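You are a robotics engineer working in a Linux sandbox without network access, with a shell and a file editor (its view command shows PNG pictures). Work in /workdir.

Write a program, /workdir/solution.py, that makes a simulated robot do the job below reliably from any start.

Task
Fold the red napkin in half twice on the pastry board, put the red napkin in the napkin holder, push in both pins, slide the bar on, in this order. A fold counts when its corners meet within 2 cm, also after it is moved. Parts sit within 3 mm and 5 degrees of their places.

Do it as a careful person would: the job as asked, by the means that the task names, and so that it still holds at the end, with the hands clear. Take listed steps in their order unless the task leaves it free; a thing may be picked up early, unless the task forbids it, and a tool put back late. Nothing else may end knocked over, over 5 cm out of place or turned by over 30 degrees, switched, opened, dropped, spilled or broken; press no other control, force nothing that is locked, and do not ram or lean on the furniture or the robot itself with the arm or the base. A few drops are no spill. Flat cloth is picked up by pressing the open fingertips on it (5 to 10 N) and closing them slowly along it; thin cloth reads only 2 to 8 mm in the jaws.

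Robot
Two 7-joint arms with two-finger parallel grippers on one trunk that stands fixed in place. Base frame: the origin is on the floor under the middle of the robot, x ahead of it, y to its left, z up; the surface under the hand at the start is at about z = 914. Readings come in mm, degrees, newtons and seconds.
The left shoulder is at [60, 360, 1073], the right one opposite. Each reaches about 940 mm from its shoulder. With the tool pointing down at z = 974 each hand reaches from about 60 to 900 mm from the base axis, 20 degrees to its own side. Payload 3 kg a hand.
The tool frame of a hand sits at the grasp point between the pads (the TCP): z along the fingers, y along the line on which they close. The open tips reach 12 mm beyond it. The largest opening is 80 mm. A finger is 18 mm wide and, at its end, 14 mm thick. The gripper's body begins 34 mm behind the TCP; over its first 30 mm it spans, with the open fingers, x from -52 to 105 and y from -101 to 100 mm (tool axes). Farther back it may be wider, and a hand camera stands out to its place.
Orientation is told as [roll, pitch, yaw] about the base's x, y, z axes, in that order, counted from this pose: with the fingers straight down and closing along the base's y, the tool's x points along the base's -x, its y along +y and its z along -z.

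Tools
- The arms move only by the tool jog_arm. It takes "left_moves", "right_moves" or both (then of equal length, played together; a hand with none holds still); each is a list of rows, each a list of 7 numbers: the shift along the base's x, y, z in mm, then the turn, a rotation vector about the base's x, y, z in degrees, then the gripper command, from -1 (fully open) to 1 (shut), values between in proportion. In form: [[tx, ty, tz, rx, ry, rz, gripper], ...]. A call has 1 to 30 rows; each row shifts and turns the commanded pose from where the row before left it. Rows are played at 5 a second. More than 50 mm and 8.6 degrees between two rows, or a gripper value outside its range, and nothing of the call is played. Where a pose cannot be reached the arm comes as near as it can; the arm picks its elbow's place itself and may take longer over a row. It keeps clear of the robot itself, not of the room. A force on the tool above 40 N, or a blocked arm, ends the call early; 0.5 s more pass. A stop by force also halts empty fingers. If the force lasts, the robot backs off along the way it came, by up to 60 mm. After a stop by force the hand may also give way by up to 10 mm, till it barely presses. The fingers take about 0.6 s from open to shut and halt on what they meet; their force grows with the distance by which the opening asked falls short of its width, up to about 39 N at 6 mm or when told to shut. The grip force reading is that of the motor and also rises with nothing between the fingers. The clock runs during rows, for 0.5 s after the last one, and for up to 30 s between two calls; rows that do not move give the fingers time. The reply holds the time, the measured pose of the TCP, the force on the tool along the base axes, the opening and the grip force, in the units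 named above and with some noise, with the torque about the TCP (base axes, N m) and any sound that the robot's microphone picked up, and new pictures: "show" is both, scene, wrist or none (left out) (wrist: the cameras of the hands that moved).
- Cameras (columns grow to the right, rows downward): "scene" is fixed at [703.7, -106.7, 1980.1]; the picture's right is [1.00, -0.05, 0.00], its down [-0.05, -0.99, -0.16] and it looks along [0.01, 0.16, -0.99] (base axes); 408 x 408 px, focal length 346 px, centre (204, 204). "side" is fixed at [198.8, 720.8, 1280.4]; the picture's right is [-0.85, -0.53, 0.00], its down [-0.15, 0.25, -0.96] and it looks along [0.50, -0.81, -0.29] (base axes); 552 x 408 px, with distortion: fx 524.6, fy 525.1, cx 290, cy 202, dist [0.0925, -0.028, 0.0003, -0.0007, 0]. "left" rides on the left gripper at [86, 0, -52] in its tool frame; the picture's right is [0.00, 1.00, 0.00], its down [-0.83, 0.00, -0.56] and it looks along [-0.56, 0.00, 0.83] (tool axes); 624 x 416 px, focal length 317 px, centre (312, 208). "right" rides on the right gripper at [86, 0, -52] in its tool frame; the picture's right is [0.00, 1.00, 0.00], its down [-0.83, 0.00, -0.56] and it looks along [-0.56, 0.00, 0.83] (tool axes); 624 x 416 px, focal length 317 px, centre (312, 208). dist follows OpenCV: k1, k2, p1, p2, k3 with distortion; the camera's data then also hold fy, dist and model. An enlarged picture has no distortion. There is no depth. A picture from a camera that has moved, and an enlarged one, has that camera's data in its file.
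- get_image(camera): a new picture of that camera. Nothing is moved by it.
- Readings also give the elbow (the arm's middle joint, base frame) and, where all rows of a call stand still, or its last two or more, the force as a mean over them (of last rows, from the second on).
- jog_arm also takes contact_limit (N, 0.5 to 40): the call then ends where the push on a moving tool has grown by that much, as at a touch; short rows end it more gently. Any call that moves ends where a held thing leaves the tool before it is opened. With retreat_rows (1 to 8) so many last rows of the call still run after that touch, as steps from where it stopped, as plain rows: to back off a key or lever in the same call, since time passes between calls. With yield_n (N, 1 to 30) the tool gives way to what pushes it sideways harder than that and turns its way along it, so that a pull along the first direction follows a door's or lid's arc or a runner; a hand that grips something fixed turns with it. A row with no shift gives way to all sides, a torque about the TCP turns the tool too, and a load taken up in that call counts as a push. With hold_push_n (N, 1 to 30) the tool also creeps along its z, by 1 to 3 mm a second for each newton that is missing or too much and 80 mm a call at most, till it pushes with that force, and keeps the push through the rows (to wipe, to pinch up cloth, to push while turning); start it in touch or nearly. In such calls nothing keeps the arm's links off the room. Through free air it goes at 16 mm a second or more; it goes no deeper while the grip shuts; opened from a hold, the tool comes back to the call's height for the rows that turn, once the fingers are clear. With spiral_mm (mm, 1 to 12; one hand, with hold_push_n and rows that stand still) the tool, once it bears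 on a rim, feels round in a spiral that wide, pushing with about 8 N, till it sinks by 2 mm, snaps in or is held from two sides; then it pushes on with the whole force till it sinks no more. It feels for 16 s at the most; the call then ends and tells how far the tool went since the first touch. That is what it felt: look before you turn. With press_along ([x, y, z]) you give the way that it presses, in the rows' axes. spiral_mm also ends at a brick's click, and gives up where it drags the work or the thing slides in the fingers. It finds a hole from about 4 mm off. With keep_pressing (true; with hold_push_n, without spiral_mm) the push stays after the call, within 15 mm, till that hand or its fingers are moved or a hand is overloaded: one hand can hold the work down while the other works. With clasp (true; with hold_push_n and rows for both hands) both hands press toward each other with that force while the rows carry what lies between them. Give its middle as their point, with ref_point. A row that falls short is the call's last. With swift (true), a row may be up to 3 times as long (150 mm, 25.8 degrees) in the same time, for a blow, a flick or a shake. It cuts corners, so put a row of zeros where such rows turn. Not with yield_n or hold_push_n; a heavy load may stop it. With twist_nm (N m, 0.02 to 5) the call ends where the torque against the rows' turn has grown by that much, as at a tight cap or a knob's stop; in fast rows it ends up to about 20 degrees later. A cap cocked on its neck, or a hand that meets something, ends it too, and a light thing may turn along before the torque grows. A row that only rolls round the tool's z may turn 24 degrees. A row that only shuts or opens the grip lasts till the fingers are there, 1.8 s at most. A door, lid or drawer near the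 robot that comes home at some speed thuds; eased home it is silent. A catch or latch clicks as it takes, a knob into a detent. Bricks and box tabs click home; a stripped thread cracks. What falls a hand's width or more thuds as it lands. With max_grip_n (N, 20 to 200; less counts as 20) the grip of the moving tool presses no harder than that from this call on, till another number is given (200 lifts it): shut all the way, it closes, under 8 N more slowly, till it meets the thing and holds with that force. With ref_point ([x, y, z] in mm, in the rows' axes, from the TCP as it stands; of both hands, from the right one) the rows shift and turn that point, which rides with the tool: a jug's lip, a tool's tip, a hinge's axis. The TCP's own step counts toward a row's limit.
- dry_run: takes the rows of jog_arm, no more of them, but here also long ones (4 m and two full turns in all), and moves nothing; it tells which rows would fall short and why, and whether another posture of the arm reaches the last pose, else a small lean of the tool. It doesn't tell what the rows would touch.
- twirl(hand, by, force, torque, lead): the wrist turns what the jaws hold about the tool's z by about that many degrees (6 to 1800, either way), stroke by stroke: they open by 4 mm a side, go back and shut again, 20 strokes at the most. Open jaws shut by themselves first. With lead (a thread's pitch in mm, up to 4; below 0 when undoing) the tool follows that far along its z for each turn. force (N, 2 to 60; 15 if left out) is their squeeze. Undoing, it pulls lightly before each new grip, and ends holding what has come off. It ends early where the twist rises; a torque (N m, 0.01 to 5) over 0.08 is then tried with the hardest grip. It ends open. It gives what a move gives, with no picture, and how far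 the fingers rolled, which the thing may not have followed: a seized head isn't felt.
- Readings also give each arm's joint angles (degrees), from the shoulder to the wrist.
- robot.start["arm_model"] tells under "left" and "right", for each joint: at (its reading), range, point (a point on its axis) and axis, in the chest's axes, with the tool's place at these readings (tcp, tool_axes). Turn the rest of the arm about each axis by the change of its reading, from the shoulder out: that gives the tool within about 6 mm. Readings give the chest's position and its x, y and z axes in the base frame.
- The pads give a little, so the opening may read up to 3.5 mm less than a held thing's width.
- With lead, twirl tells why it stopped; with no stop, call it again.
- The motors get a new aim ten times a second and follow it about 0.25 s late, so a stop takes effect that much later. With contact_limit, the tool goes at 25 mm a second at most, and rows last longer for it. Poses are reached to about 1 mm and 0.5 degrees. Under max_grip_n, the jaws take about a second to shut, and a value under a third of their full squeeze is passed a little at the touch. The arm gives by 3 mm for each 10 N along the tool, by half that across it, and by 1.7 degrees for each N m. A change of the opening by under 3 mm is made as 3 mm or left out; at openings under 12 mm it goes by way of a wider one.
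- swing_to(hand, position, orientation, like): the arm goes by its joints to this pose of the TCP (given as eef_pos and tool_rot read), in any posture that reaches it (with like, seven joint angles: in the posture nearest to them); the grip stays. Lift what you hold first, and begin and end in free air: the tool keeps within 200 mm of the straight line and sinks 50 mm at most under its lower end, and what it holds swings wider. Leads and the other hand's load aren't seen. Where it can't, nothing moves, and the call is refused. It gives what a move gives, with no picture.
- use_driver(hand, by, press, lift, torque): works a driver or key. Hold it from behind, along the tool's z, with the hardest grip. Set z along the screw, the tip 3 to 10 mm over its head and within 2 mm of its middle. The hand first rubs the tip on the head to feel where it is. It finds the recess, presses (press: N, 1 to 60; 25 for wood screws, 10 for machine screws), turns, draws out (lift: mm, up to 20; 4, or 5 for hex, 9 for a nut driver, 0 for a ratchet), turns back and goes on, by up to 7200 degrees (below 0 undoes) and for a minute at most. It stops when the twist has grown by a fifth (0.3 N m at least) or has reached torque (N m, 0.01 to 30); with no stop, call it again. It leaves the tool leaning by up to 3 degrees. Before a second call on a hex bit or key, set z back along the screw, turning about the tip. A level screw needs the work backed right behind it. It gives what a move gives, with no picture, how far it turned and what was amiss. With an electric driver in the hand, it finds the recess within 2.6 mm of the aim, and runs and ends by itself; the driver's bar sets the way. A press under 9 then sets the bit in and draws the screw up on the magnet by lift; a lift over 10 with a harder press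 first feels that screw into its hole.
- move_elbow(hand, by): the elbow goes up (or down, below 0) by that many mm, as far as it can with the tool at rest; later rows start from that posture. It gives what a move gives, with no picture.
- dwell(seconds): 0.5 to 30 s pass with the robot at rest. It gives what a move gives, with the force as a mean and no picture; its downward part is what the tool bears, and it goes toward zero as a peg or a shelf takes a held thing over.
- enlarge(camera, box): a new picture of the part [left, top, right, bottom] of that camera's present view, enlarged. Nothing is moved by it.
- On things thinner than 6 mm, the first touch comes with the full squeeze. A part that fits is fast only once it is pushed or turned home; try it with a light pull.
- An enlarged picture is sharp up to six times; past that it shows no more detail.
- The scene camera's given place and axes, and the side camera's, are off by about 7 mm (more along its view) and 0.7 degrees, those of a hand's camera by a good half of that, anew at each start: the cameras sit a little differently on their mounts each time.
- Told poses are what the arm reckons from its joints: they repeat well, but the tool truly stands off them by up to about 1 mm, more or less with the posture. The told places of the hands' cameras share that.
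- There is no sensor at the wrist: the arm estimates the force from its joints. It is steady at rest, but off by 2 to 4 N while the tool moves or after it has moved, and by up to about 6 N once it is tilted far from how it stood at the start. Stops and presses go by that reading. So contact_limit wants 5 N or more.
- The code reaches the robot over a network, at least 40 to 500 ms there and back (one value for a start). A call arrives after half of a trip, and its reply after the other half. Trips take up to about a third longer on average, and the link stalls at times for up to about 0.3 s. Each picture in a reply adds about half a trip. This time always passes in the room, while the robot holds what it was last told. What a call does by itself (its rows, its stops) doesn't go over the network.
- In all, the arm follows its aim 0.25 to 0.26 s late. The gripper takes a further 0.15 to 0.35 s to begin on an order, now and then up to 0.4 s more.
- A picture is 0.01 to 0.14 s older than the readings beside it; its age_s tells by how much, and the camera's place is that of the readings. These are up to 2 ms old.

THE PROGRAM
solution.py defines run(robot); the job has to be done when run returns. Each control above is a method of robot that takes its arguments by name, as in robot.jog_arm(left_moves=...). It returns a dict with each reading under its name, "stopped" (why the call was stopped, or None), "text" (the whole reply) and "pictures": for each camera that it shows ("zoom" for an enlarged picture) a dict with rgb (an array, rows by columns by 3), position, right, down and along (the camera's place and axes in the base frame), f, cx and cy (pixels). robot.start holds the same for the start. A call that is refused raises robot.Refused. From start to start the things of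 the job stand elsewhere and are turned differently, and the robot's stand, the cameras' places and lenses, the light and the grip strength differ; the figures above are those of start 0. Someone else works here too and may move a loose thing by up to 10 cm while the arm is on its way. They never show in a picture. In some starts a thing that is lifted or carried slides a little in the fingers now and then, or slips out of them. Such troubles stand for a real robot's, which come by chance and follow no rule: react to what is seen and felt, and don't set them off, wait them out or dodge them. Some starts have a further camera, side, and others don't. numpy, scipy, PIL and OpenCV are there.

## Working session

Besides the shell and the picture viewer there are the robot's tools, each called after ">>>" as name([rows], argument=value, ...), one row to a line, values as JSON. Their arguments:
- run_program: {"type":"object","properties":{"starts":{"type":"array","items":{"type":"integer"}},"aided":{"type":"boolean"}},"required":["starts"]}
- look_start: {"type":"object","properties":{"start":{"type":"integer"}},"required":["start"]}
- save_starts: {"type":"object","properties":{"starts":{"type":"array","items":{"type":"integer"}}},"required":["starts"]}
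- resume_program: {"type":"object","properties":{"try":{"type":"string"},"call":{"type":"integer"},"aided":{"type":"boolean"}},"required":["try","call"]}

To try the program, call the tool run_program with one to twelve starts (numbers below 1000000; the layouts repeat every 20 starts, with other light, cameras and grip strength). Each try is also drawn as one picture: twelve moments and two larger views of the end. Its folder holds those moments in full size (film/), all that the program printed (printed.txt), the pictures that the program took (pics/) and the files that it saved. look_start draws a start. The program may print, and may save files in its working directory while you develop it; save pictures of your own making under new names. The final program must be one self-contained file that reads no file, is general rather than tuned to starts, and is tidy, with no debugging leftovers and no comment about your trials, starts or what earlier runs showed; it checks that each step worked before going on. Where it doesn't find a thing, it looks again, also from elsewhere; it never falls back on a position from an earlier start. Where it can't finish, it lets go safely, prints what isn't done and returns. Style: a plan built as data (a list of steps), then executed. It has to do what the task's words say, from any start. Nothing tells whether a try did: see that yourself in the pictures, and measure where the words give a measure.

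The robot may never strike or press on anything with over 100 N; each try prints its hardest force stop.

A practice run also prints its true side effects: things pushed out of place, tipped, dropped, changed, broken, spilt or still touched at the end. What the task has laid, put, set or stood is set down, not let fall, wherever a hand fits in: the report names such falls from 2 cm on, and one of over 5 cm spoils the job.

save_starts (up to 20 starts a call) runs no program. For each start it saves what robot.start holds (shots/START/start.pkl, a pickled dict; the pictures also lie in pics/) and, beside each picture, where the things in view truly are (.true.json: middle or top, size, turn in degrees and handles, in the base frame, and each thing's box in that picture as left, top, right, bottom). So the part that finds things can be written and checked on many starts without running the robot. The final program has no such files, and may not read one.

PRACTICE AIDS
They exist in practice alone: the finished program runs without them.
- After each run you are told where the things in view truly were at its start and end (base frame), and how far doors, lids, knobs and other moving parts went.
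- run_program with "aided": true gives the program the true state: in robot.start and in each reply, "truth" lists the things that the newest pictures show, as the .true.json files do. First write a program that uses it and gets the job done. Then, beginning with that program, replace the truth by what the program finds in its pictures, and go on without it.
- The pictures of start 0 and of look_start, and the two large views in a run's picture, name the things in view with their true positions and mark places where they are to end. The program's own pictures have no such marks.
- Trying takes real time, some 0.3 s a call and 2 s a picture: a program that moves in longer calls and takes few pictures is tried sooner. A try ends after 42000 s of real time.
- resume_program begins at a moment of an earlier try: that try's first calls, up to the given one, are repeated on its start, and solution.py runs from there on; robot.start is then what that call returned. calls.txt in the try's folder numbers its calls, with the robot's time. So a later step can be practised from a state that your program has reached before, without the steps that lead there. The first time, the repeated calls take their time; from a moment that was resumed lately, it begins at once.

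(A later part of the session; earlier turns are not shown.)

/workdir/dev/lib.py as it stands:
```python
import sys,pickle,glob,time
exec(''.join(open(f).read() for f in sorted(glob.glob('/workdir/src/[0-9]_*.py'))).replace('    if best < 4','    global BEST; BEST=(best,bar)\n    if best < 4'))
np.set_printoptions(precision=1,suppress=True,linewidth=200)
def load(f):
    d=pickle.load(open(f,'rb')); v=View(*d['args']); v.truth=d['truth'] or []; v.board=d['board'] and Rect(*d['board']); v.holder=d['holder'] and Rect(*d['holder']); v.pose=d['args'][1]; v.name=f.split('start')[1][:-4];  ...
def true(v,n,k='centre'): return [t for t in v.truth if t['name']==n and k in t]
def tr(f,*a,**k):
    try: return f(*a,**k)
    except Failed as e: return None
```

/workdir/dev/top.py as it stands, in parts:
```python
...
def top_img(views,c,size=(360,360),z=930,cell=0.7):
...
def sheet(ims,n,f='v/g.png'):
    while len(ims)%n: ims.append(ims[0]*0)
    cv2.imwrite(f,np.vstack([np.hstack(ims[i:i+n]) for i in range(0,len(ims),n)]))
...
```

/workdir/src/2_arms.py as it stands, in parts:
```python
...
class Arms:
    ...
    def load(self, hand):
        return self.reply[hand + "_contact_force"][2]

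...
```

>>> run_program(starts=[20,21,23,24,27,29,31,33,34,35,37,39], aided=true)

```text
start 20: the program ran to its end; ended at 258 s after 184 calls; force stops 0; side effects: none; picture: runs/018_start20/film.png
truly, at the start (base frame, mm): red napkin middle [755.0, 17.0, 927.0], its own corners [[606.0, 157.0, 915.0], [612.0, -124.0, 915.0], [905.0, -128.0, 927.0], [900.0, 166.0, 927.0]], 97% lying open; pastry board top [809.0, 14.0, 926.0], turned -89.0 degrees; napkin holder top [690.0, -300.0, 922.0], turned 0.0 degrees; weight bar middle [666.0, 314.0, 923.0], turned -3.0 degrees; brass pin middle [647.0, 370.0, 946.0], turned -92.0 degrees; brass pin middle [697.0, 368.0, 946.0], turned -92.0 degrees; napkin holder middle [690.0, -300.0, 927.0], turned 0.0 degrees; bottle stopper middle [661.0, 253.0, 924.0], turned -174.0 degrees; pin block middle [672.0, 369.0, 924.0], turned -2.0 degrees; pastry board middle [809.0, 14.0, 920.0], turned -89.0 degrees; cutlery drawer middle [736.0, -255.0, 786.0], slid to 0.0 (shut 0.0, open 380.0)
truly, at the end (base frame, mm): red napkin middle [686.0, -306.0, 926.0], its own corners [[759.0, -230.0, 923.0], [760.0, -262.0, 923.0], [759.0, -242.0, 923.0], [750.0, -230.0, 932.0]], 26% lying open; pastry board top [826.0, 4.0, 926.0], turned -88.0 degrees; napkin holder top [690.0, -300.0, 922.0], turned 0.0 degrees; weight bar middle [666.0, 314.0, 923.0], turned -3.0 degrees; brass pin middle [647.0, 370.0, 946.0], turned -92.0 degrees; brass pin middle [697.0, 368.0, 946.0], turned -92.0 degrees; napkin holder middle [690.0, -300.0, 927.0], turned 0.0 degrees; pin block middle [672.0, 369.0, 924.0], turned -2.0 degrees; bottle stopper middle [661.0, 253.0, 924.0], turned -174.0 degrees; cutlery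 drawer middle [736.0, -255.0, 786.0], slid to 0.0 (shut 0.0, open 380.0); towel drawer middle [737.0, 172.0, 787.0], slid to 0.0 (shut 0.0, open 380.0); wrap drawer middle [740.0, 527.0, 789.0], slid to 0.0 (shut 0.0, open 380.0); pastry board middle [826.0, 4.0, 920.0], turned -88.0 degrees; tea towel middle [960.0, 501.0, 917.0], its own corners [[793.0, 615.0, 915.0], [795.0, 611.0, 917.0], [802.0, 612.0, 918.0], [807.0, 612.0, 920.0]], 27% lying open
truly, parts that move: cutlery drawer slides from 0 (shut) to 380 (open) mm: 0 at the start, 0 to 0 on the way, 0 at the end; towel drawer slides from 0 (shut) to 380 (open) mm: 0 at the start, 0 to 0 on the way, 0 at the end; wrap drawer slides from 0 (shut) to 380 (open) mm: 0 at the start, 0 to 0 on the way, 0 at the end
fold the napkin in half again: the napkin's corner is not where it was
Done.

start 21: the program ran to its end; ended at 215 s after 149 calls; force stops 0; side effects: none; picture: runs/018_start21/film.png
truly, at the start (base frame, mm): red napkin middle [717.0, -50.0, 925.0], its own corners [[574.0, 98.0, 915.0], [568.0, -184.0, 915.0], [860.0, -201.0, 927.0], [869.0, 93.0, 927.0]], 97% lying open; pastry board top [807.0, -32.0, 926.0], turned -87.0 degrees; napkin holder top [690.0, -350.0, 922.0], turned 0.0 degrees; weight bar middle [697.0, 270.0, 923.0], turned 7.0 degrees; brass pin middle [674.0, 371.0, 946.0], turned -110.0 degrees; brass pin middle [721.0, 354.0, 946.0], turned -110.0 degrees; bottle stopper middle [661.0, 203.0, 924.0], turned -174.0 degrees; pin block middle [697.0, 363.0, 924.0], turned -20.0 degrees; napkin holder middle [690.0, -350.0, 927.0], turned 0.0 degrees; pastry board middle [807.0, -32.0, 920.0], turned -87.0 degrees; towel drawer middle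 [737.0, 122.0, 787.0], slid to 0.0 (shut 0.0, open 380.0); cutlery drawer middle [736.0, -305.0, 786.0], slid to 0.0 (shut 0.0, open 380.0)
truly, at the end (base frame, mm): red napkin middle [688.0, -344.0, 926.0], its own corners [[762.0, -274.0, 931.0], [759.0, -283.0, 924.0], [760.0, -278.0, 923.0], [754.0, -278.0, 939.0]], 26% lying open; pastry board top [812.0, -34.0, 926.0], turned -87.0 degrees; napkin holder top [690.0, -350.0, 922.0], turned 0.0 degrees; weight bar middle [697.0, 270.0, 923.0], turned 7.0 degrees; brass pin middle [674.0, 371.0, 946.0], turned -110.0 degrees; brass pin middle [721.0, 354.0, 946.0], turned -110.0 degrees; napkin holder middle [690.0, -350.0, 927.0], turned 0.0 degrees; pin block middle [697.0, 363.0, 924.0], turned -20.0 degrees; bottle stopper middle [661.0, 203.0, 924.0], turned -174.0 degrees; tea towel middle [960.0, 451.0, 917.0], its own corners [[793.0, 565.0, 915.0], [795.0, 561.0, 917.0], [802.0, 562.0, 918.0], [807.0, 562.0, 920.0]], 27% lying open; pastry board middle [812.0, -34.0, 920.0], turned -87.0 degrees
truly, parts that move: towel drawer slides from 0 (shut) to 380 (open) mm: 0 at the start, 0 to 0 on the way, 0 at the end; cutlery drawer slides from 0 (shut) to 380 (open) mm: 0 at the start, 0 to 0 on the way, 0 at the end; wrap drawer slides from 0 (shut) to 380 (open) mm: 0 at the start, 0 to 0 on the way, 0 at the end
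Done.

start 23: the program ran to its end; ended at 178 s after 135 calls; force stops 0; side effects: none; picture: runs/018_start23/film.png
truly, at the start (base frame, mm): red napkin middle [757.0, 26.0, 928.0], its own corners [[609.0, 171.0, 927.0], [607.0, -110.0, 927.0], [903.0, -122.0, 927.0], [907.0, 171.0, 927.0]], 98% lying open; pastry board top [743.0, 17.0, 926.0], turned -89.0 degrees; napkin holder top [690.0, -300.0, 922.0], turned 0.0 degrees; weight bar middle [683.0, 329.0, 923.0], turned -3.0 degrees; brass pin middle [636.0, 402.0, 946.0], turned -103.0 degrees; brass pin middle [685.0, 391.0, 946.0], turned -103.0 degrees; pin block middle [661.0, 397.0, 924.0], turned -13.0 degrees; bottle stopper middle [661.0, 254.0, 924.0], turned -174.0 degrees; napkin holder middle [690.0, -300.0, 927.0], turned 0.0 degrees; pastry board middle [743.0, 17.0, 920.0], turned -89.0 degrees
truly, at the end (base frame, mm): red napkin middle [687.0, -297.0, 927.0], its own corners [[763.0, -229.0, 927.0], [753.0, -231.0, 926.0], [753.0, -219.0, 923.0], [751.0, -236.0, 936.0]], 25% lying open; pastry board top [753.0, 23.0, 926.0], turned -90.0 degrees; napkin holder top [690.0, -300.0, 922.0], turned 0.0 degrees; weight bar middle [683.0, 329.0, 923.0], turned -3.0 degrees; brass pin middle [636.0, 402.0, 946.0], turned -103.0 degrees; brass pin middle [685.0, 391.0, 946.0], turned -103.0 degrees; napkin holder middle [690.0, -300.0, 927.0], turned 0.0 degrees; pin block middle [661.0, 397.0, 924.0], turned -13.0 degrees; bottle stopper middle [661.0, 254.0, 924.0], turned -174.0 degrees; cutlery drawer middle [736.0, -255.0, 786.0], slid to 0.0 (shut 0.0, open 380.0); towel drawer middle [737.0, 172.0, 787.0], slid to 0.0 (shut 0.0, open 380.0); pastry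 board middle [753.0, 23.0, 920.0], turned -90.0 degrees; wrap drawer middle [740.0, 527.0, 789.0], slid to 0.0 (shut 0.0, open 380.0); tea towel middle [960.0, 502.0, 917.0], its own corners [[793.0, 616.0, 915.0], [795.0, 611.0, 917.0], [802.0, 612.0, 918.0], [806.0, 612.0, 920.0]], 27% lying open
truly, parts that move: cutlery drawer slides from 0 (shut) to 380 (open) mm: 0 at the start, 0 to 0 on the way, 0 at the end; towel drawer slides from 0 (shut) to 380 (open) mm: 0 at the start, 0 to 0 on the way, 0 at the end; wrap drawer slides from 0 (shut) to 380 (open) mm: 0 at the start, 0 to 0 on the way, 0 at the end
Done.

start 24: the program ran to its end; ended at 283 s after 189 calls; force stops 0; side effects: none; picture: runs/018_start24/film.png
truly, at the start (base frame, mm): red napkin middle [714.0, 8.0, 928.0], its own corners [[561.0, 148.0, 927.0], [568.0, -133.0, 927.0], [864.0, -136.0, 926.0], [859.0, 158.0, 927.0]], 98% lying open; pastry board top [716.0, 43.0, 926.0], turned -91.0 degrees; napkin holder top [690.0, -300.0, 922.0], turned 0.0 degrees; weight bar middle [689.0, 304.0, 923.0], turned 2.0 degrees; brass pin middle [613.0, 409.0, 946.0], turned -127.0 degrees; brass pin middle [654.0, 379.0, 946.0], turned -127.0 degrees; pin block middle [634.0, 394.0, 924.0], turned -37.0 degrees; bottle stopper middle [661.0, 253.0, 924.0], turned -174.0 degrees; napkin holder middle [690.0, -300.0, 927.0], turned 0.0 degrees; pastry board middle [716.0, 43.0, 920.0], turned -91.0 degrees; towel drawer middle [737.0, 172.0, 787.0], slid to 0.0 (shut 0.0, open 380.0)
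truly, at the end (base frame, mm): red napkin middle [715.0, 28.0, 927.0], its own corners [[587.0, 113.0, 931.0], [864.0, 61.0, 929.0], [873.0, 71.0, 927.0], [598.0, 91.0, 927.0]], 50% lying open; pastry board top [754.0, 13.0, 926.0], turned -89.0 degrees; napkin holder top [690.0, -300.0, 922.0], turned 0.0 degrees; weight bar middle [689.0, 304.0, 923.0], turned 2.0 degrees; brass pin middle [613.0, 409.0, 946.0], turned -127.0 degrees; brass pin middle [654.0, 379.0, 946.0], turned -127.0 degrees; bottle stopper middle [661.0, 253.0, 924.0], turned -174.0 degrees; pastry board middle [754.0, 13.0, 920.0], turned -89.0 degrees; napkin holder middle [690.0, -300.0, 927.0], turned 0.0 degrees; pin block middle [634.0, 394.0, 924.0], turned -37.0 degrees; towel drawer middle [737.0, 172.0, 787.0], slid to 0.0 (shut 0.0, open 380.0); cutlery drawer middle [736.0, -255.0, 786.0], slid to 0.0 (shut 0.0, open 380.0)
truly, parts that move: towel drawer slides from 0 (shut) to 380 (open) mm: 0 at the start, 0 to 0 on the way, 0 at the end; cutlery drawer slides from 0 (shut) to 380 (open) mm: 0 at the start, 0 to 0 on the way, 0 at the end; wrap drawer slides from 0 (shut) to 380 (open) mm: 0 at the start, 0 to 0 on the way, 0 at the end
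fold the napkin in half again: the right hand holds nothing
fold the napkin in half again: the right hand holds nothing
fold the napkin in half again: the right hand holds nothing
Not done: fold the napkin in half again; put the napkin in the holder; centre the napkin in the holder

start 27: the program ran to its end; ended at 276 s after 196 calls; force stops 0; side effects: none; picture: runs/018_start27/film.png
truly, at the start (base frame, mm): red napkin middle [752.0, -31.0, 927.0], its own corners [[602.0, 110.0, 920.0], [606.0, -171.0, 927.0], [902.0, -176.0, 927.0], [898.0, 118.0, 927.0]], 98% lying open; pastry board top [784.0, -22.0, 926.0], turned -93.0 degrees; napkin holder top [690.0, -350.0, 922.0], turned 0.0 degrees; weight bar middle [572.0, 313.0, 923.0], turned 88.0 degrees; brass pin middle [673.0, 274.0, 946.0], turned -74.0 degrees; brass pin middle [721.0, 288.0, 946.0], turned -74.0 degrees; bottle stopper middle [661.0, 203.0, 924.0], turned -174.0 degrees; pin block middle [697.0, 281.0, 924.0], turned 16.0 degrees; napkin holder middle [690.0, -350.0, 927.0], turned 0.0 degrees
truly, at the end (base frame, mm): red napkin middle [683.0, -352.0, 927.0], its own corners [[760.0, -279.0, 923.0], [757.0, -310.0, 925.0], [753.0, -281.0, 923.0], [751.0, -293.0, 937.0]], 26% lying open; pastry board top [804.0, -35.0, 926.0], turned -93.0 degrees; napkin holder top [690.0, -350.0, 922.0], turned 0.0 degrees; weight bar middle [572.0, 313.0, 923.0], turned 88.0 degrees; brass pin middle [673.0, 274.0, 946.0], turned -74.0 degrees; brass pin middle [721.0, 288.0, 946.0], turned -74.0 degrees; napkin holder middle [690.0, -350.0, 927.0], turned 0.0 degrees; pin block middle [697.0, 281.0, 924.0], turned 16.0 degrees; bottle stopper middle [661.0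, 203.0, 924.0], turned -174.0 degrees; cutlery drawer middle [736.0, -305.0, 786.0], slid to 0.0 (shut 0.0, open 380.0); wrap drawer middle [740.0, 477.0, 789.0], slid to 0.0 (shut 0.0, open 380.0); towel drawer middle [737.0, 122.0, 787.0], slid to 0.0 (shut 0.0, open 380.0); tea towel middle [960.0, 451.0, 917.0], its own corners [[793.0, 565.0, 915.0], [795.0, 561.0, 917.0], [802.0, 562.0, 918.0], [807.0, 562.0, 920.0]], 27% lying open; pastry board middle [804.0, -35.0, 920.0], turned -93.0 degrees
truly, parts that move: cutlery drawer slides from 0 (shut) to 380 (open) mm: 0 at the start, 0 to 0 on the way, 0 at the end; towel drawer slides from 0 (shut) to 380 (open) mm: 0 at the start, 0 to 0 on the way, 0 at the end; wrap drawer slides from 0 (shut) to 380 (open) mm: 0 at the start, 0 to 0 on the way, 0 at the end
fold the napkin in half again: the right hand holds nothing
Done.

start 29: the program ran to its end; ended at 228 s after 177 calls; force stops 0; side effects: none; picture: runs/018_start29/film.png
truly, at the start (base frame, mm): red napkin middle [746.0, 9.0, 928.0], its own corners [[603.0, 159.0, 927.0], [591.0, -122.0, 927.0], [887.0, -144.0, 927.0], [901.0, 149.0, 926.0]], 98% lying open; pastry board top [714.0, 13.0, 926.0], turned -91.0 degrees; napkin holder top [690.0, -300.0, 922.0], turned 0.0 degrees; weight bar middle [822.0, 307.0, 923.0], turned 4.0 degrees; brass pin middle [677.0, 406.0, 946.0], turned -117.0 degrees; brass pin middle [722.0, 383.0, 946.0], turned -117.0 degrees; bottle stopper middle [661.0, 253.0, 924.0], turned -174.0 degrees; pin block middle [699.0, 394.0, 924.0], turned -27.0 degrees; napkin holder middle [690.0, -300.0, 927.0], turned 0.0 degrees; pastry board middle [714.0, 13.0, 920.0], turned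 -91.0 degrees
truly, at the end (base frame, mm): red napkin middle [688.0, -303.0, 925.0], its own corners [[761.0, -256.0, 925.0], [751.0, -217.0, 938.0], [754.0, -209.0, 923.0], [745.0, -279.0, 936.0]], 29% lying open; pastry board top [739.0, 3.0, 926.0], turned -91.0 degrees; napkin holder top [690.0, -300.0, 922.0], turned 0.0 degrees; weight bar middle [822.0, 307.0, 923.0], turned 4.0 degrees; brass pin middle [677.0, 406.0, 946.0], turned -117.0 degrees; brass pin middle [722.0, 383.0, 946.0], turned -117.0 degrees; napkin holder middle [690.0, -300.0, 927.0], turned 0.0 degrees; bottle stopper middle [661.0, 253.0, 924.0], turned -174.0 degrees; pin block middle [699.0, 394.0, 924.0], turned -27.0 degrees; cutlery drawer middle [736.0, -255.0, 786.0], slid to 0.0 (shut 0.0, open 380.0); towel drawer middle [737.0, 172.0, 787.0], slid to 0.0 (shut 0.0, open 380.0); wrap drawer middle [740.0, 527.0, 789.0], slid to 0.0 (shut 0.0, open 380.0); pastry board middle [739.0, 3.0, 920.0], turned -91.0 degrees; tea towel middle [960.0, 501.0, 917.0], its own corners [[793.0, 615.0, 915.0], [795.0, 611.0, 917.0], [802.0, 612.0, 918.0], [807.0, 612.0, 920.0]], 27% lying open
truly, parts that move: cutlery drawer slides from 0 (shut) to 380 (open) mm: 0 at the start, 0 to 0 on the way, 0 at the end; towel drawer slides from 0 (shut) to 380 (open) mm: 0 at the start, 0 to 0 on the way, 0 at the end; wrap drawer slides from 0 (shut) to 380 (open) mm: 0 at the start, 0 to 0 on the way, 0 at the end
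fold the napkin in half again: the right hand holds nothing
Done.

start 31: the program ran to its end; ended at 240 s after 158 calls; force stops 0; side effects: none; picture: runs/018_start31/film.png
truly, at the start (base frame, mm): red napkin middle [728.0, 9.0, 928.0], its own corners [[563.0, 133.0, 927.0], [596.0, -146.0, 927.0], [892.0, -120.0, 927.0], [858.0, 172.0, 927.0]], 98% lying open; pastry board top [736.0, 25.0, 926.0], turned -88.0 degrees; napkin holder top [690.0, -300.0, 922.0], turned 0.0 degrees; weight bar middle [727.0, 319.0, 923.0], turned 6.0 degrees; brass pin middle [599.0, 405.0, 946.0], turned -109.0 degrees; brass pin middle [647.0, 388.0, 946.0], turned -109.0 degrees; napkin holder middle [690.0, -300.0, 927.0], turned 0.0 degrees; pin block middle [623.0, 396.0, 924.0], turned -19.0 degrees; bottle stopper middle [661.0, 253.0, 924.0], turned -174.0 degrees; pastry board middle [736.0, 25.0, 920.0], turned -88.0 degrees; cutlery drawer middle [736.0, -255.0, 786.0], slid to 0.0 (shut 0.0, open 380.0)
truly, at the end (base frame, mm): red napkin middle [684.0, -296.0, 925.0], its own corners [[761.0, -230.0, 926.0], [752.0, -233.0, 924.0], [754.0, -230.0, 923.0], [749.0, -233.0, 929.0]], 26% lying open; pastry board top [741.0, 25.0, 926.0], turned -88.0 degrees; napkin holder top [690.0, -300.0, 922.0], turned 0.0 degrees; weight bar middle [727.0, 319.0, 923.0], turned 6.0 degrees; brass pin middle [599.0, 405.0, 946.0], turned -109.0 degrees; brass pin middle [647.0, 388.0, 946.0], turned -109.0 degrees; napkin holder middle [690.0, -300.0, 927.0], turned 0.0 degrees; pin block middle [623.0, 396.0, 924.0], turned -19.0 degrees; bottle stopper middle [661.0, 253.0, 924.0], turned -174.0 degrees; cutlery drawer middle [736.0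, -255.0, 786.0], slid to 0.0 (shut 0.0, open 380.0); towel drawer middle [737.0, 172.0, 787.0], slid to 0.0 (shut 0.0, open 380.0); pastry board middle [741.0, 25.0, 920.0], turned -88.0 degrees; wrap drawer middle [740.0, 527.0, 789.0], slid to 0.0 (shut 0.0, open 380.0); tea towel middle [960.0, 501.0, 917.0], its own corners [[793.0, 615.0, 915.0], [795.0, 611.0, 917.0], [802.0, 612.0, 918.0], [807.0, 612.0, 920.0]], 27% lying open
truly, parts that move: cutlery drawer slides from 0 (shut) to 380 (open) mm: 0 at the start, 0 to 0 on the way, 0 at the end; towel drawer slides from 0 (shut) to 380 (open) mm: 0 at the start, 0 to 0 on the way, 0 at the end; wrap drawer slides from 0 (shut) to 380 (open) mm: 0 at the start, 0 to 0 on the way, 0 at the end
Done.

start 33: the program ran to its end; ended at 239 s after 183 calls; force stops 0; side effects: none; picture: runs/018_start33/film.png
truly, at the start (base frame, mm): red napkin middle [744.0, -12.0, 928.0], its own corners [[596.0, 133.0, 927.0], [593.0, -148.0, 927.0], [889.0, -161.0, 927.0], [894.0, 132.0, 927.0]], 99% lying open; pastry board top [763.0, -20.0, 926.0], turned -87.0 degrees; napkin holder top [690.0, -350.0, 922.0], turned 0.0 degrees; weight bar middle [701.0, 270.0, 923.0], turned 5.0 degrees; brass pin middle [646.0, 379.0, 946.0], turned -100.0 degrees; brass pin middle [696.0, 371.0, 946.0], turned -100.0 degrees; bottle stopper middle [661.0, 203.0, 924.0], turned -174.0 degrees; pin block middle [671.0, 375.0, 924.0], turned -10.0 degrees; napkin holder middle [690.0, -350.0, 927.0], turned 0.0 degrees; pastry board middle [763.0, -20.0, 920.0], turned -87.0 degrees
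truly, at the end (base frame, mm): red napkin middle [686.0, -351.0, 925.0], its own corners [[755.0, -301.0, 926.0], [691.0, -236.0, 943.0], [689.0, -226.0, 937.0], [747.0, -318.0, 937.0]], 31% lying open; pastry board top [777.0, -26.0, 926.0], turned -87.0 degrees; napkin holder top [690.0, -350.0, 922.0], turned 0.0 degrees; weight bar middle [701.0, 270.0, 923.0], turned 5.0 degrees; brass pin middle [646.0, 379.0, 946.0], turned -100.0 degrees; brass pin middle [696.0, 371.0, 946.0], turned -100.0 degrees; napkin holder middle [690.0, -350.0, 927.0], turned 0.0 degrees; pin block middle [671.0, 375.0, 924.0], turned -10.0 degrees; bottle stopper middle [661.0, 203.0, 924.0], turned -174.0 degrees; tea towel middle [960.0, 451.0, 917.0], its own corners [[793.0, 565.0, 915.0], [795.0, 561.0, 917.0], [802.0, 562.0, 918.0], [807.0, 562.0, 920.0]], 27% lying open; pastry board middle [777.0, -26.0, 920.0], turned -87.0 degrees
truly, parts that move: towel drawer slides from 0 (shut) to 380 (open) mm: 0 at the start, 0 to 0 on the way, 0 at the end; cutlery drawer slides from 0 (shut) to 380 (open) mm: 0 at the start, 0 to 0 on the way, 0 at the end; wrap drawer slides from 0 (shut) to 380 (open) mm: 0 at the start, 0 to 0 on the way, 0 at the end
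fold the napkin in half again: the napkin's corner is not where it was
Done.

start 34: the program ran to its end; ended at 216 s after 147 calls; force stops 0; side effects: none; picture: runs/018_start34/film.png
truly, at the start (base frame, mm): red napkin middle [747.0, -16.0, 926.0], its own corners [[592.0, 119.0, 915.0], [615.0, -165.0, 915.0], [903.0, -152.0, 927.0], [886.0, 140.0, 927.0]], 96% lying open; pastry board top [817.0, -31.0, 926.0], turned -89.0 degrees; napkin holder top [690.0, -350.0, 922.0], turned 0.0 degrees; weight bar middle [666.0, 273.0, 923.0], turned 1.0 degrees; brass pin middle [682.0, 367.0, 946.0], turned -108.0 degrees; brass pin middle [730.0, 351.0, 946.0], turned -108.0 degrees; bottle stopper middle [661.0, 203.0, 924.0], turned -174.0 degrees; pin block middle [706.0, 359.0, 924.0], turned -18.0 degrees; napkin holder middle [690.0, -350.0, 927.0], turned 0.0 degrees
truly, at the end (base frame, mm): red napkin middle [687.0, -348.0, 926.0], its own corners [[759.0, -284.0, 938.0], [754.0, -293.0, 923.0], [762.0, -286.0, 923.0], [751.0, -282.0, 939.0]], 25% lying open; pastry board top [830.0, -22.0, 926.0], turned -90.0 degrees; napkin holder top [690.0, -350.0, 922.0], turned 0.0 degrees; weight bar middle [666.0, 273.0, 923.0], turned 1.0 degrees; brass pin middle [682.0, 367.0, 946.0], turned -108.0 degrees; brass pin middle [730.0, 351.0, 946.0], turned -108.0 degrees; napkin holder middle [690.0, -350.0, 927.0], turned 0.0 degrees; pin block middle [706.0, 359.0, 924.0], turned -18.0 degrees; bottle stopper middle [661.0, 203.0, 924.0], turned -174.0 degrees; tea towel middle [960.0, 451.0, 917.0], its own corners [[793.0, 565.0, 915.0], [795.0, 561.0, 917.0], [802.0, 562.0, 918.0], [807.0, 562.0, 920.0]], 27% lying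 open; pastry board middle [830.0, -22.0, 920.0], turned -90.0 degrees
truly, parts that move: cutlery drawer slides from 0 (shut) to 380 (open) mm: 0 at the start, 0 to 0 on the way, 0 at the end; towel drawer slides from 0 (shut) to 380 (open) mm: 0 at the start, 0 to 0 on the way, 0 at the end; wrap drawer slides from 0 (shut) to 380 (open) mm: 0 at the start, 0 to 0 on the way, 0 at the end
Done.

start 35: the program ran to its end; ended at 195 s after 166 calls; force stops 0; side effects: none; picture: runs/018_start35/film.png
truly, at the start (base frame, mm): red napkin middle [731.0, 3.0, 928.0], its own corners [[590.0, 155.0, 927.0], [574.0, -126.0, 927.0], [869.0, -153.0, 927.0], [888.0, 140.0, 927.0]], 97% lying open; pastry board top [754.0, 20.0, 926.0], turned -90.0 degrees; napkin holder top [690.0, -300.0, 922.0], turned 0.0 degrees; weight bar middle [713.0, 332.0, 923.0], turned -2.0 degrees; brass pin middle [668.0, 390.0, 946.0], turned -91.0 degrees; brass pin middle [718.0, 389.0, 946.0], turned -91.0 degrees; napkin holder middle [690.0, -300.0, 927.0], turned 0.0 degrees; bottle stopper middle [661.0, 253.0, 924.0], turned -174.0 degrees; pastry board middle [754.0, 20.0, 920.0], turned -90.0 degrees; pin block middle [693.0, 390.0, 924.0], turned -1.0 degrees; cutlery drawer middle [736.0, -255.0, 786.0], slid to 0.0 (shut 0.0, open 380.0); towel drawer middle [737.0, 172.0, 787.0], slid to 0.0 (shut 0.0, open 380.0)
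truly, at the end (base frame, mm): red napkin middle [757.0, 13.0, 928.0], its own corners [[615.0, 95.0, 932.0], [889.0, 88.0, 939.0], [909.0, 65.0, 927.0], [628.0, 77.0, 929.0]], 53% lying open; pastry board top [774.0, 4.0, 926.0], turned -89.0 degrees; napkin holder top [690.0, -300.0, 922.0], turned 0.0 degrees; weight bar middle [713.0, 332.0, 923.0], turned -2.0 degrees; brass pin middle [668.0, 390.0, 946.0], turned -91.0 degrees; brass pin middle [718.0, 389.0, 946.0], turned -91.0 degrees; bottle stopper middle [661.0, 253.0, 924.0], turned -174.0 degrees; pastry board middle [774.0, 4.0, 920.0], turned -89.0 degrees; napkin holder middle [690.0, -300.0, 927.0], turned 0.0 degrees; pin block middle [693.0, 390.0, 924.0], turned -1.0 degrees; towel drawer middle [737.0, 172.0, 787.0], slid to 0.0 (shut 0.0, open 380.0); cutlery drawer middle [736.0, -255.0, 786.0], slid to 0.0 (shut 0.0, open 380.0)
truly, parts that move: cutlery drawer slides from 0 (shut) to 380 (open) mm: 0 at the start, 0 to 0 on the way, 0 at the end; towel drawer slides from 0 (shut) to 380 (open) mm: 0 at the start, 0 to 0 on the way, 0 at the end; wrap drawer slides from 0 (shut) to 380 (open) mm: 0 at the start, 0 to 0 on the way, 0 at the end
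fold the napkin in half again: the lower layer stays behind
fold the napkin in half again: the napkin's corner is not where it was
fold the napkin in half again: the napkin's corner is not where it was
Not done: fold the napkin in half again; put the napkin in the holder; centre the napkin in the holder

start 37: the program ran to its end; ended at 203 s after 151 calls; force stops 0; side effects: none; picture: runs/018_start37/film.png
truly, at the start (base frame, mm): red napkin middle [758.0, 42.0, 927.0], its own corners [[606.0, 182.0, 927.0], [612.0, -99.0, 927.0], [908.0, -103.0, 927.0], [904.0, 191.0, 927.0]], 98% lying open; pastry board top [742.0, 14.0, 926.0], turned -91.0 degrees; napkin holder top [690.0, -300.0, 922.0], turned 0.0 degrees; weight bar middle [728.0, 302.0, 923.0], turned 1.0 degrees; brass pin middle [608.0, 382.0, 946.0], turned -66.0 degrees; brass pin middle [654.0, 402.0, 946.0], turned -66.0 degrees; bottle stopper middle [661.0, 253.0, 924.0], turned -174.0 degrees; napkin holder middle [690.0, -300.0, 927.0], turned 0.0 degrees; pin block middle [631.0, 392.0, 924.0], turned 24.0 degrees; pastry board middle [742.0, 14.0, 920.0], turned -91.0 degrees
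truly, at the end (base frame, mm): red napkin middle [689.0, -306.0, 926.0], its own corners [[729.0, -227.0, 925.0], [598.0, -220.0, 928.0], [593.0, -215.0, 923.0], [716.0, -251.0, 926.0]], 34% lying open; pastry board top [755.0, 24.0, 926.0], turned -93.0 degrees; napkin holder top [690.0, -300.0, 922.0], turned 0.0 degrees; weight bar middle [728.0, 302.0, 923.0], turned 1.0 degrees; brass pin middle [608.0, 382.0, 946.0], turned -66.0 degrees; brass pin middle [654.0, 402.0, 946.0], turned -66.0 degrees; napkin holder middle [690.0, -300.0, 927.0], turned 0.0 degrees; pin block middle [631.0, 392.0, 924.0], turned 24.0 degrees; bottle stopper middle [661.0, 253.0, 924.0], turned -174.0 degrees; cutlery drawer middle [736.0, -255.0, 786.0], slid to 0.0 (shut 0.0, open 380.0); towel drawer middle [737.0, 172.0, 787.0], slid to 0.0 (shut 0.0, open 380.0); pastry board middle [755.0, 24.0, 920.0], turned -93.0 degrees; wrap drawer middle [740.0, 527.0, 789.0], slid to 0.0 (shut 0.0, open 380.0); tea towel middle [960.0, 501.0, 917.0], its own corners [[793.0, 615.0, 915.0], [795.0, 611.0, 917.0], [802.0, 612.0, 918.0], [807.0, 612.0, 920.0]], 27% lying open
truly, parts that move: cutlery drawer slides from 0 (shut) to 380 (open) mm: 0 at the start, 0 to 0 on the way, 0 at the end; towel drawer slides from 0 (shut) to 380 (open) mm: 0 at the start, 0 to 0 on the way, 0 at the end; wrap drawer slides from 0 (shut) to 380 (open) mm: 0 at the start, 0 to 0 on the way, 0 at the end
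Done.

start 39: the program ran to its end; ended at 244 s after 191 calls; force stops 0; side effects: none; picture: runs/018_start39/film.png
truly, at the start (base frame, mm): red napkin middle [737.0, 0.0, 928.0], its own corners [[582.0, 137.0, 927.0], [593.0, -143.0, 927.0], [890.0, -142.0, 927.0], [880.0, 152.0, 927.0]], 98% lying open; pastry board top [768.0, 18.0, 926.0], turned -88.0 degrees; napkin holder top [690.0, -300.0, 922.0], turned 0.0 degrees; weight bar middle [676.0, 331.0, 923.0], turned -1.0 degrees; brass pin middle [695.0, 401.0, 946.0], turned -91.0 degrees; brass pin middle [745.0, 399.0, 946.0], turned -91.0 degrees; bottle stopper middle [661.0, 253.0, 924.0], turned -174.0 degrees; napkin holder middle [690.0, -300.0, 927.0], turned 0.0 degrees; pin block middle [720.0, 400.0, 924.0], turned -1.0 degrees; pastry board middle [768.0, 18.0, 920.0], turned -88.0 degrees; cutlery drawer middle [736.0, -255.0, 786.0], slid to 0.0 (shut 0.0, open 380.0)
truly, at the end (base frame, mm): red napkin middle [771.0, 0.0, 927.0], its own corners [[647.0, 92.0, 947.0], [919.0, 38.0, 929.0], [925.0, 51.0, 927.0], [651.0, 70.0, 927.0]], 50% lying open; pastry board top [802.0, -10.0, 926.0], turned -87.0 degrees; napkin holder top [692.0, -306.0, 922.0], turned 0.0 degrees; weight bar middle [676.0, 331.0, 923.0], turned -1.0 degrees; brass pin middle [695.0, 401.0, 946.0], turned -91.0 degrees; brass pin middle [745.0, 399.0, 946.0], turned -91.0 degrees; bottle stopper middle [661.0, 253.0, 924.0], turned -174.0 degrees; pastry board middle [802.0, -10.0, 920.0], turned -87.0 degrees; napkin holder middle [692.0, -306.0, 927.0], turned 0.0 degrees; pin block middle [720.0, 400.0, 924.0], turned -1.0 degrees; towel drawer middle [737.0, 172.0,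 787.0], slid to 0.0 (shut 0.0, open 380.0); cutlery drawer middle [736.0, -255.0, 786.0], slid to 0.0 (shut 0.0, open 380.0)
truly, parts that move: cutlery drawer slides from 0 (shut) to 380 (open) mm: 0 at the start, 0 to 0 on the way, 0 at the end; towel drawer slides from 0 (shut) to 380 (open) mm: 0 at the start, 0 to 0 on the way, 0 at the end; wrap drawer slides from 0 (shut) to 380 (open) mm: 0 at the start, 0 to 0 on the way, 0 at the end
fold the napkin in half again: the right hand holds nothing
fold the napkin in half again: the right hand holds nothing
fold the napkin in half again: stopped in row 2 (right hand): the held thing left the tool; the commanded pose is now the measured one
Not done: fold the napkin in half again; put the napkin in the holder; centre the napkin in the holder
```

```bash
cd /workdir; grep -E "^(RES|FAIL|END)" runs/018*/log.txt | cut -c15-140 | sed 's/\/log.txt:/ /' | grep -v "centre_napkin"
```

```text
20 RES fold_once 03 0,-12,10 12 -26,5,12
20 RES smooth_corners 03 3,-9,5 12 -16,-2,3
20 RES turn_strip 03 10,1,5 12 -2,-14,2
20 FAIL fold_again Failed("the napkin's corner is not where it was") 
20 RES fold_again 03 3,14,22 12 -5,-12,2
20 RES turn_strip 03 5,1,11 12 -4,-12,2
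20 RES fold_again spread 41 -2,24,0 -8,-10,0 0,0,0 -30,3,22
20 RES smooth_top spread 34 -2,28,0 -1,-6,1 0,0,0 -11,26,8
20 RES carry_napkin spread 34 0,12,0 0,-20,0 0,0,0 -9,12,9
20 END real 1637
21 RES fold_once 03 -3,-12,5 12 -25,10,14
21 RES smooth_corners 03 -3,-11,4 12 -10,-1,9
21 RES turn_strip 03 11,-3,4 12 0,-10,10
21 RES fold_again spread 26 -1,4,12 -2,-6,1 0,0,0 -17,-13,14
21 RES smooth_top spread 17 1,5,7 0,-5,1 0,0,0 -6,0,16
21 RES carry_napkin spread 17 2,4,8 -1,-5,1 0,0,0 -5,0,16
21 END real 1347
23 RES fold_once 03 -5,-18,15 12 -38,17,12
23 RES smooth_corners 03 0,-12,9 12 -13,-1,14
23 RES turn_strip 03 11,-3,10 12 -3,-11,14
23 RES fold_again spread 25 7,-2,6 -1,-6,5 0,0,0 -8,-19,15
23 RES smooth_top spread 15 9,-2,1 -1,-5,2 0,0,0 4,-8,12
23 RES carry_napkin spread 26 10,-8,2 1,-11,3 0,0,0 1,-22,13
23 END real 1233
24 RES fold_once 03 -8,-12,3 12 -24,9,9
24 RES smooth_corners 03 -7,-12,3 12 -16,0,3
24 RES turn_strip 03 10,-8,3 12 -3,-16,3
24 FAIL fold_again Failed('the right hand holds nothing') 
24 RES fold_again 03 3,11,19 12 -5,-14,3
24 RES turn_strip 03 4,3,18 12 -5,-14,3
24 FAIL fold_again Failed('the right hand holds nothing') 
24 RES fold_again 03 2,12,28 12 -6,-13,2
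24 RES turn_strip 03 1,4,10 12 -6,-13,2
24 FAIL fold_again Failed('the right hand holds nothing') 
24 RES fold_again 03 1,7,27 12 -8,-10,2
24 END real 1712
27 RES fold_once 03 -5,-10,7 12 -40,19,13
27 RES smooth_corners 03 -3,-9,1 12 -11,6,16
27 RES turn_strip 03 7,-5,1 12 -9,-9,16
27 FAIL fold_again Failed('the right hand holds nothing') 
27 RES fold_again 03 -2,-8,6 12 -10,-8,16
27 RES turn_strip 03 -4,6,-2 12 -9,-8,16
27 RES fold_again spread 41 -5,33,7 -5,-3,8 0,0,0 -32,4,19
27 RES smooth_top spread 25 2,9,0 -4,-2,3 0,0,0 -13,21,4
27 RES carry_napkin spread 31 8,2,0 6,-29,1 0,0,0 -1,-12,14
27 END real 1837
29 RES fold_once 03 -21,-22,12 12 -41,28,15
29 RES smooth_corners 03 -5,-7,10 12 -25,4,21
29 RES turn_strip 03 6,-6,10 12 -10,-16,22
29 FAIL fold_again Failed('the right hand holds nothing') 
29 RES fold_again 03 9,6,27 12 -13,-9,22
29 RES turn_strip 03 0,8,14 12 -13,-11,22
29 RES fold_again spread 42 -8,22,2 -5,-3,10 0,0,0 -39,0,16
29 RES smooth_top spread 28 -7,24,0 -3,-3,8 0,0,0 -14,20,12
29 RES carry_napkin spread 75 31,-38,6 0,-8,15 0,0,0 30,-67,14
29 END real 1596
31 RES fold_once 03 -10,-11,10 12 -33,16,19
31 RES smooth_corners 03 -6,-7,5 12 -20,-1,5
31 RES turn_strip 03 6,-7,3 12 -6,-11,4
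31 RES fold_again spread 26 3,4,17 -5,-6,0 0,0,0 -17,-13,15
31 RES smooth_top spread 15 7,7,3 0,-2,1 0,0,0 -7,2,5
31 RES carry_napkin spread 13 7,0,3 -3,-3,1 0,0,0 -5,-3,6
31 END real 1459
33 RES fold_once 03 -5,-11,5 12 -37,5,22
33 RES smooth_corners 03 -1,-6,1 12 -12,0,1
33 RES turn_strip 03 6,-3,1 12 -7,-10,1
33 FAIL fold_again Failed("the napkin's corner is not where it was") 
33 RES fold_again 03 2,14,20 12 -7,-10,1
33 RES turn_strip 03 14,-5,22 12 -7,-10,1
33 RES fold_again spread 30 -8,15,10 -7,-9,0 0,0,0 -23,-2,19
33 RES smooth_top spread 24 -4,18,1 -2,-5,1 0,0,0 -10,14,14
33 RES carry_napkin 03 8,19,-7 12 3,-7,7
33 END real 1523
34 RES fold_once 03 -6,-17,13 12 -21,12,10
34 RES smooth_corners 03 -1,-9,5 12 -12,4,2
34 RES turn_strip 03 9,-3,5 12 -6,-12,2
34 RES fold_again spread 28 -3,-2,17 -7,-11,0 0,0,0 -19,-16,13
34 RES smooth_top spread 23 1,2,10 -10,-15,0 0,0,0 -7,-1,12
34 RES carry_napkin spread 20 -2,2,15 -8,-7,0 0,0,0 -10,4,16
34 END real 1406
35 RES fold_once 03 -15,-20,13 12 -16,27,16
35 RES smooth_corners 03 -12,-3,11 12 11,16,12
35 RES turn_strip 03 0,-7,10 12 -16,14,12
35 FAIL fold_again Failed('the lower layer stays behind') 
35 RES fold_again 03 -3,-17,29 12 -27,28,11
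35 RES turn_strip 03 -19,11,6 12 -25,27,11
35 FAIL fold_again Failed("the napkin's corner is not where it was") 
35 RES fold_again 03 3,15,14 12 -22,27,11
35 RES turn_strip 03 -1,14,8 12 -24,24,11
35 FAIL fold_again Failed("the napkin's corner is not where it was") 
35 RES fold_again 03 -4,20,13 12 -21,25,11
35 END real 1107
37 RES fold_once 03 -13,-16,15 12 -32,15,18
37 RES smooth_corners 03 -6,-8,10 12 -25,-1,6
37 RES turn_strip 03 7,-7,10 12 -7,-14,4
37 RES fold_again spread 37 -6,10,19 -9,-8,1 0,0,0 -31,-6,19
37 RES smooth_top spread 23 -1,12,2 -4,-5,1 0,0,0 -21,9,4
37 RES carry_napkin 03 26,10,-1 12 2,-7,5
37 END real 1355
39 RES fold_once 03 -3,-26,13 12 -23,9,9
39 RES smooth_corners 03 0,-12,9 12 -15,1,2
39 RES turn_strip 03 12,-2,9 12 -4,-14,2
39 FAIL fold_again Failed('the right hand holds nothing') 
39 RES fold_again 03 2,12,11 12 -5,-14,2
39 RES turn_strip 03 10,6,16 12 -5,-14,2
39 FAIL fold_again Failed('the right hand holds nothing') 
39 RES fold_again 03 1,11,30 12 -6,-13,2
39 RES turn_strip 03 0,10,23 12 -6,-13,2
39 FAIL fold_again Failed('stopped in row 2 (right hand): the held thing left the tool; the commanded pose is now the 
39 RES fold_again 03 9,20,25 12 -6,-13,2
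39 END real 1503
```

```bash
cd /workdir && cat > /tmp/s.py <<'EOF'
exec(open('dev/top.py').read())
ims=[]
for d in sorted(glob.glob('runs/018*')):
    fs=sorted(glob.glob(d+'/v*.pkl')); k=[i for i,f in enumerate(fs) if 'fold_again' in f][0]
    vs=[load(f) for f in fs[k-2:k]]
    ims.append(top_img(vs,true(vs[0],'red napkin')[0]['centre'],(380,240),cell=0.9))
sheet(ims,6)
EOF
python3 /tmp/s.py
```

```text
(no output)
```

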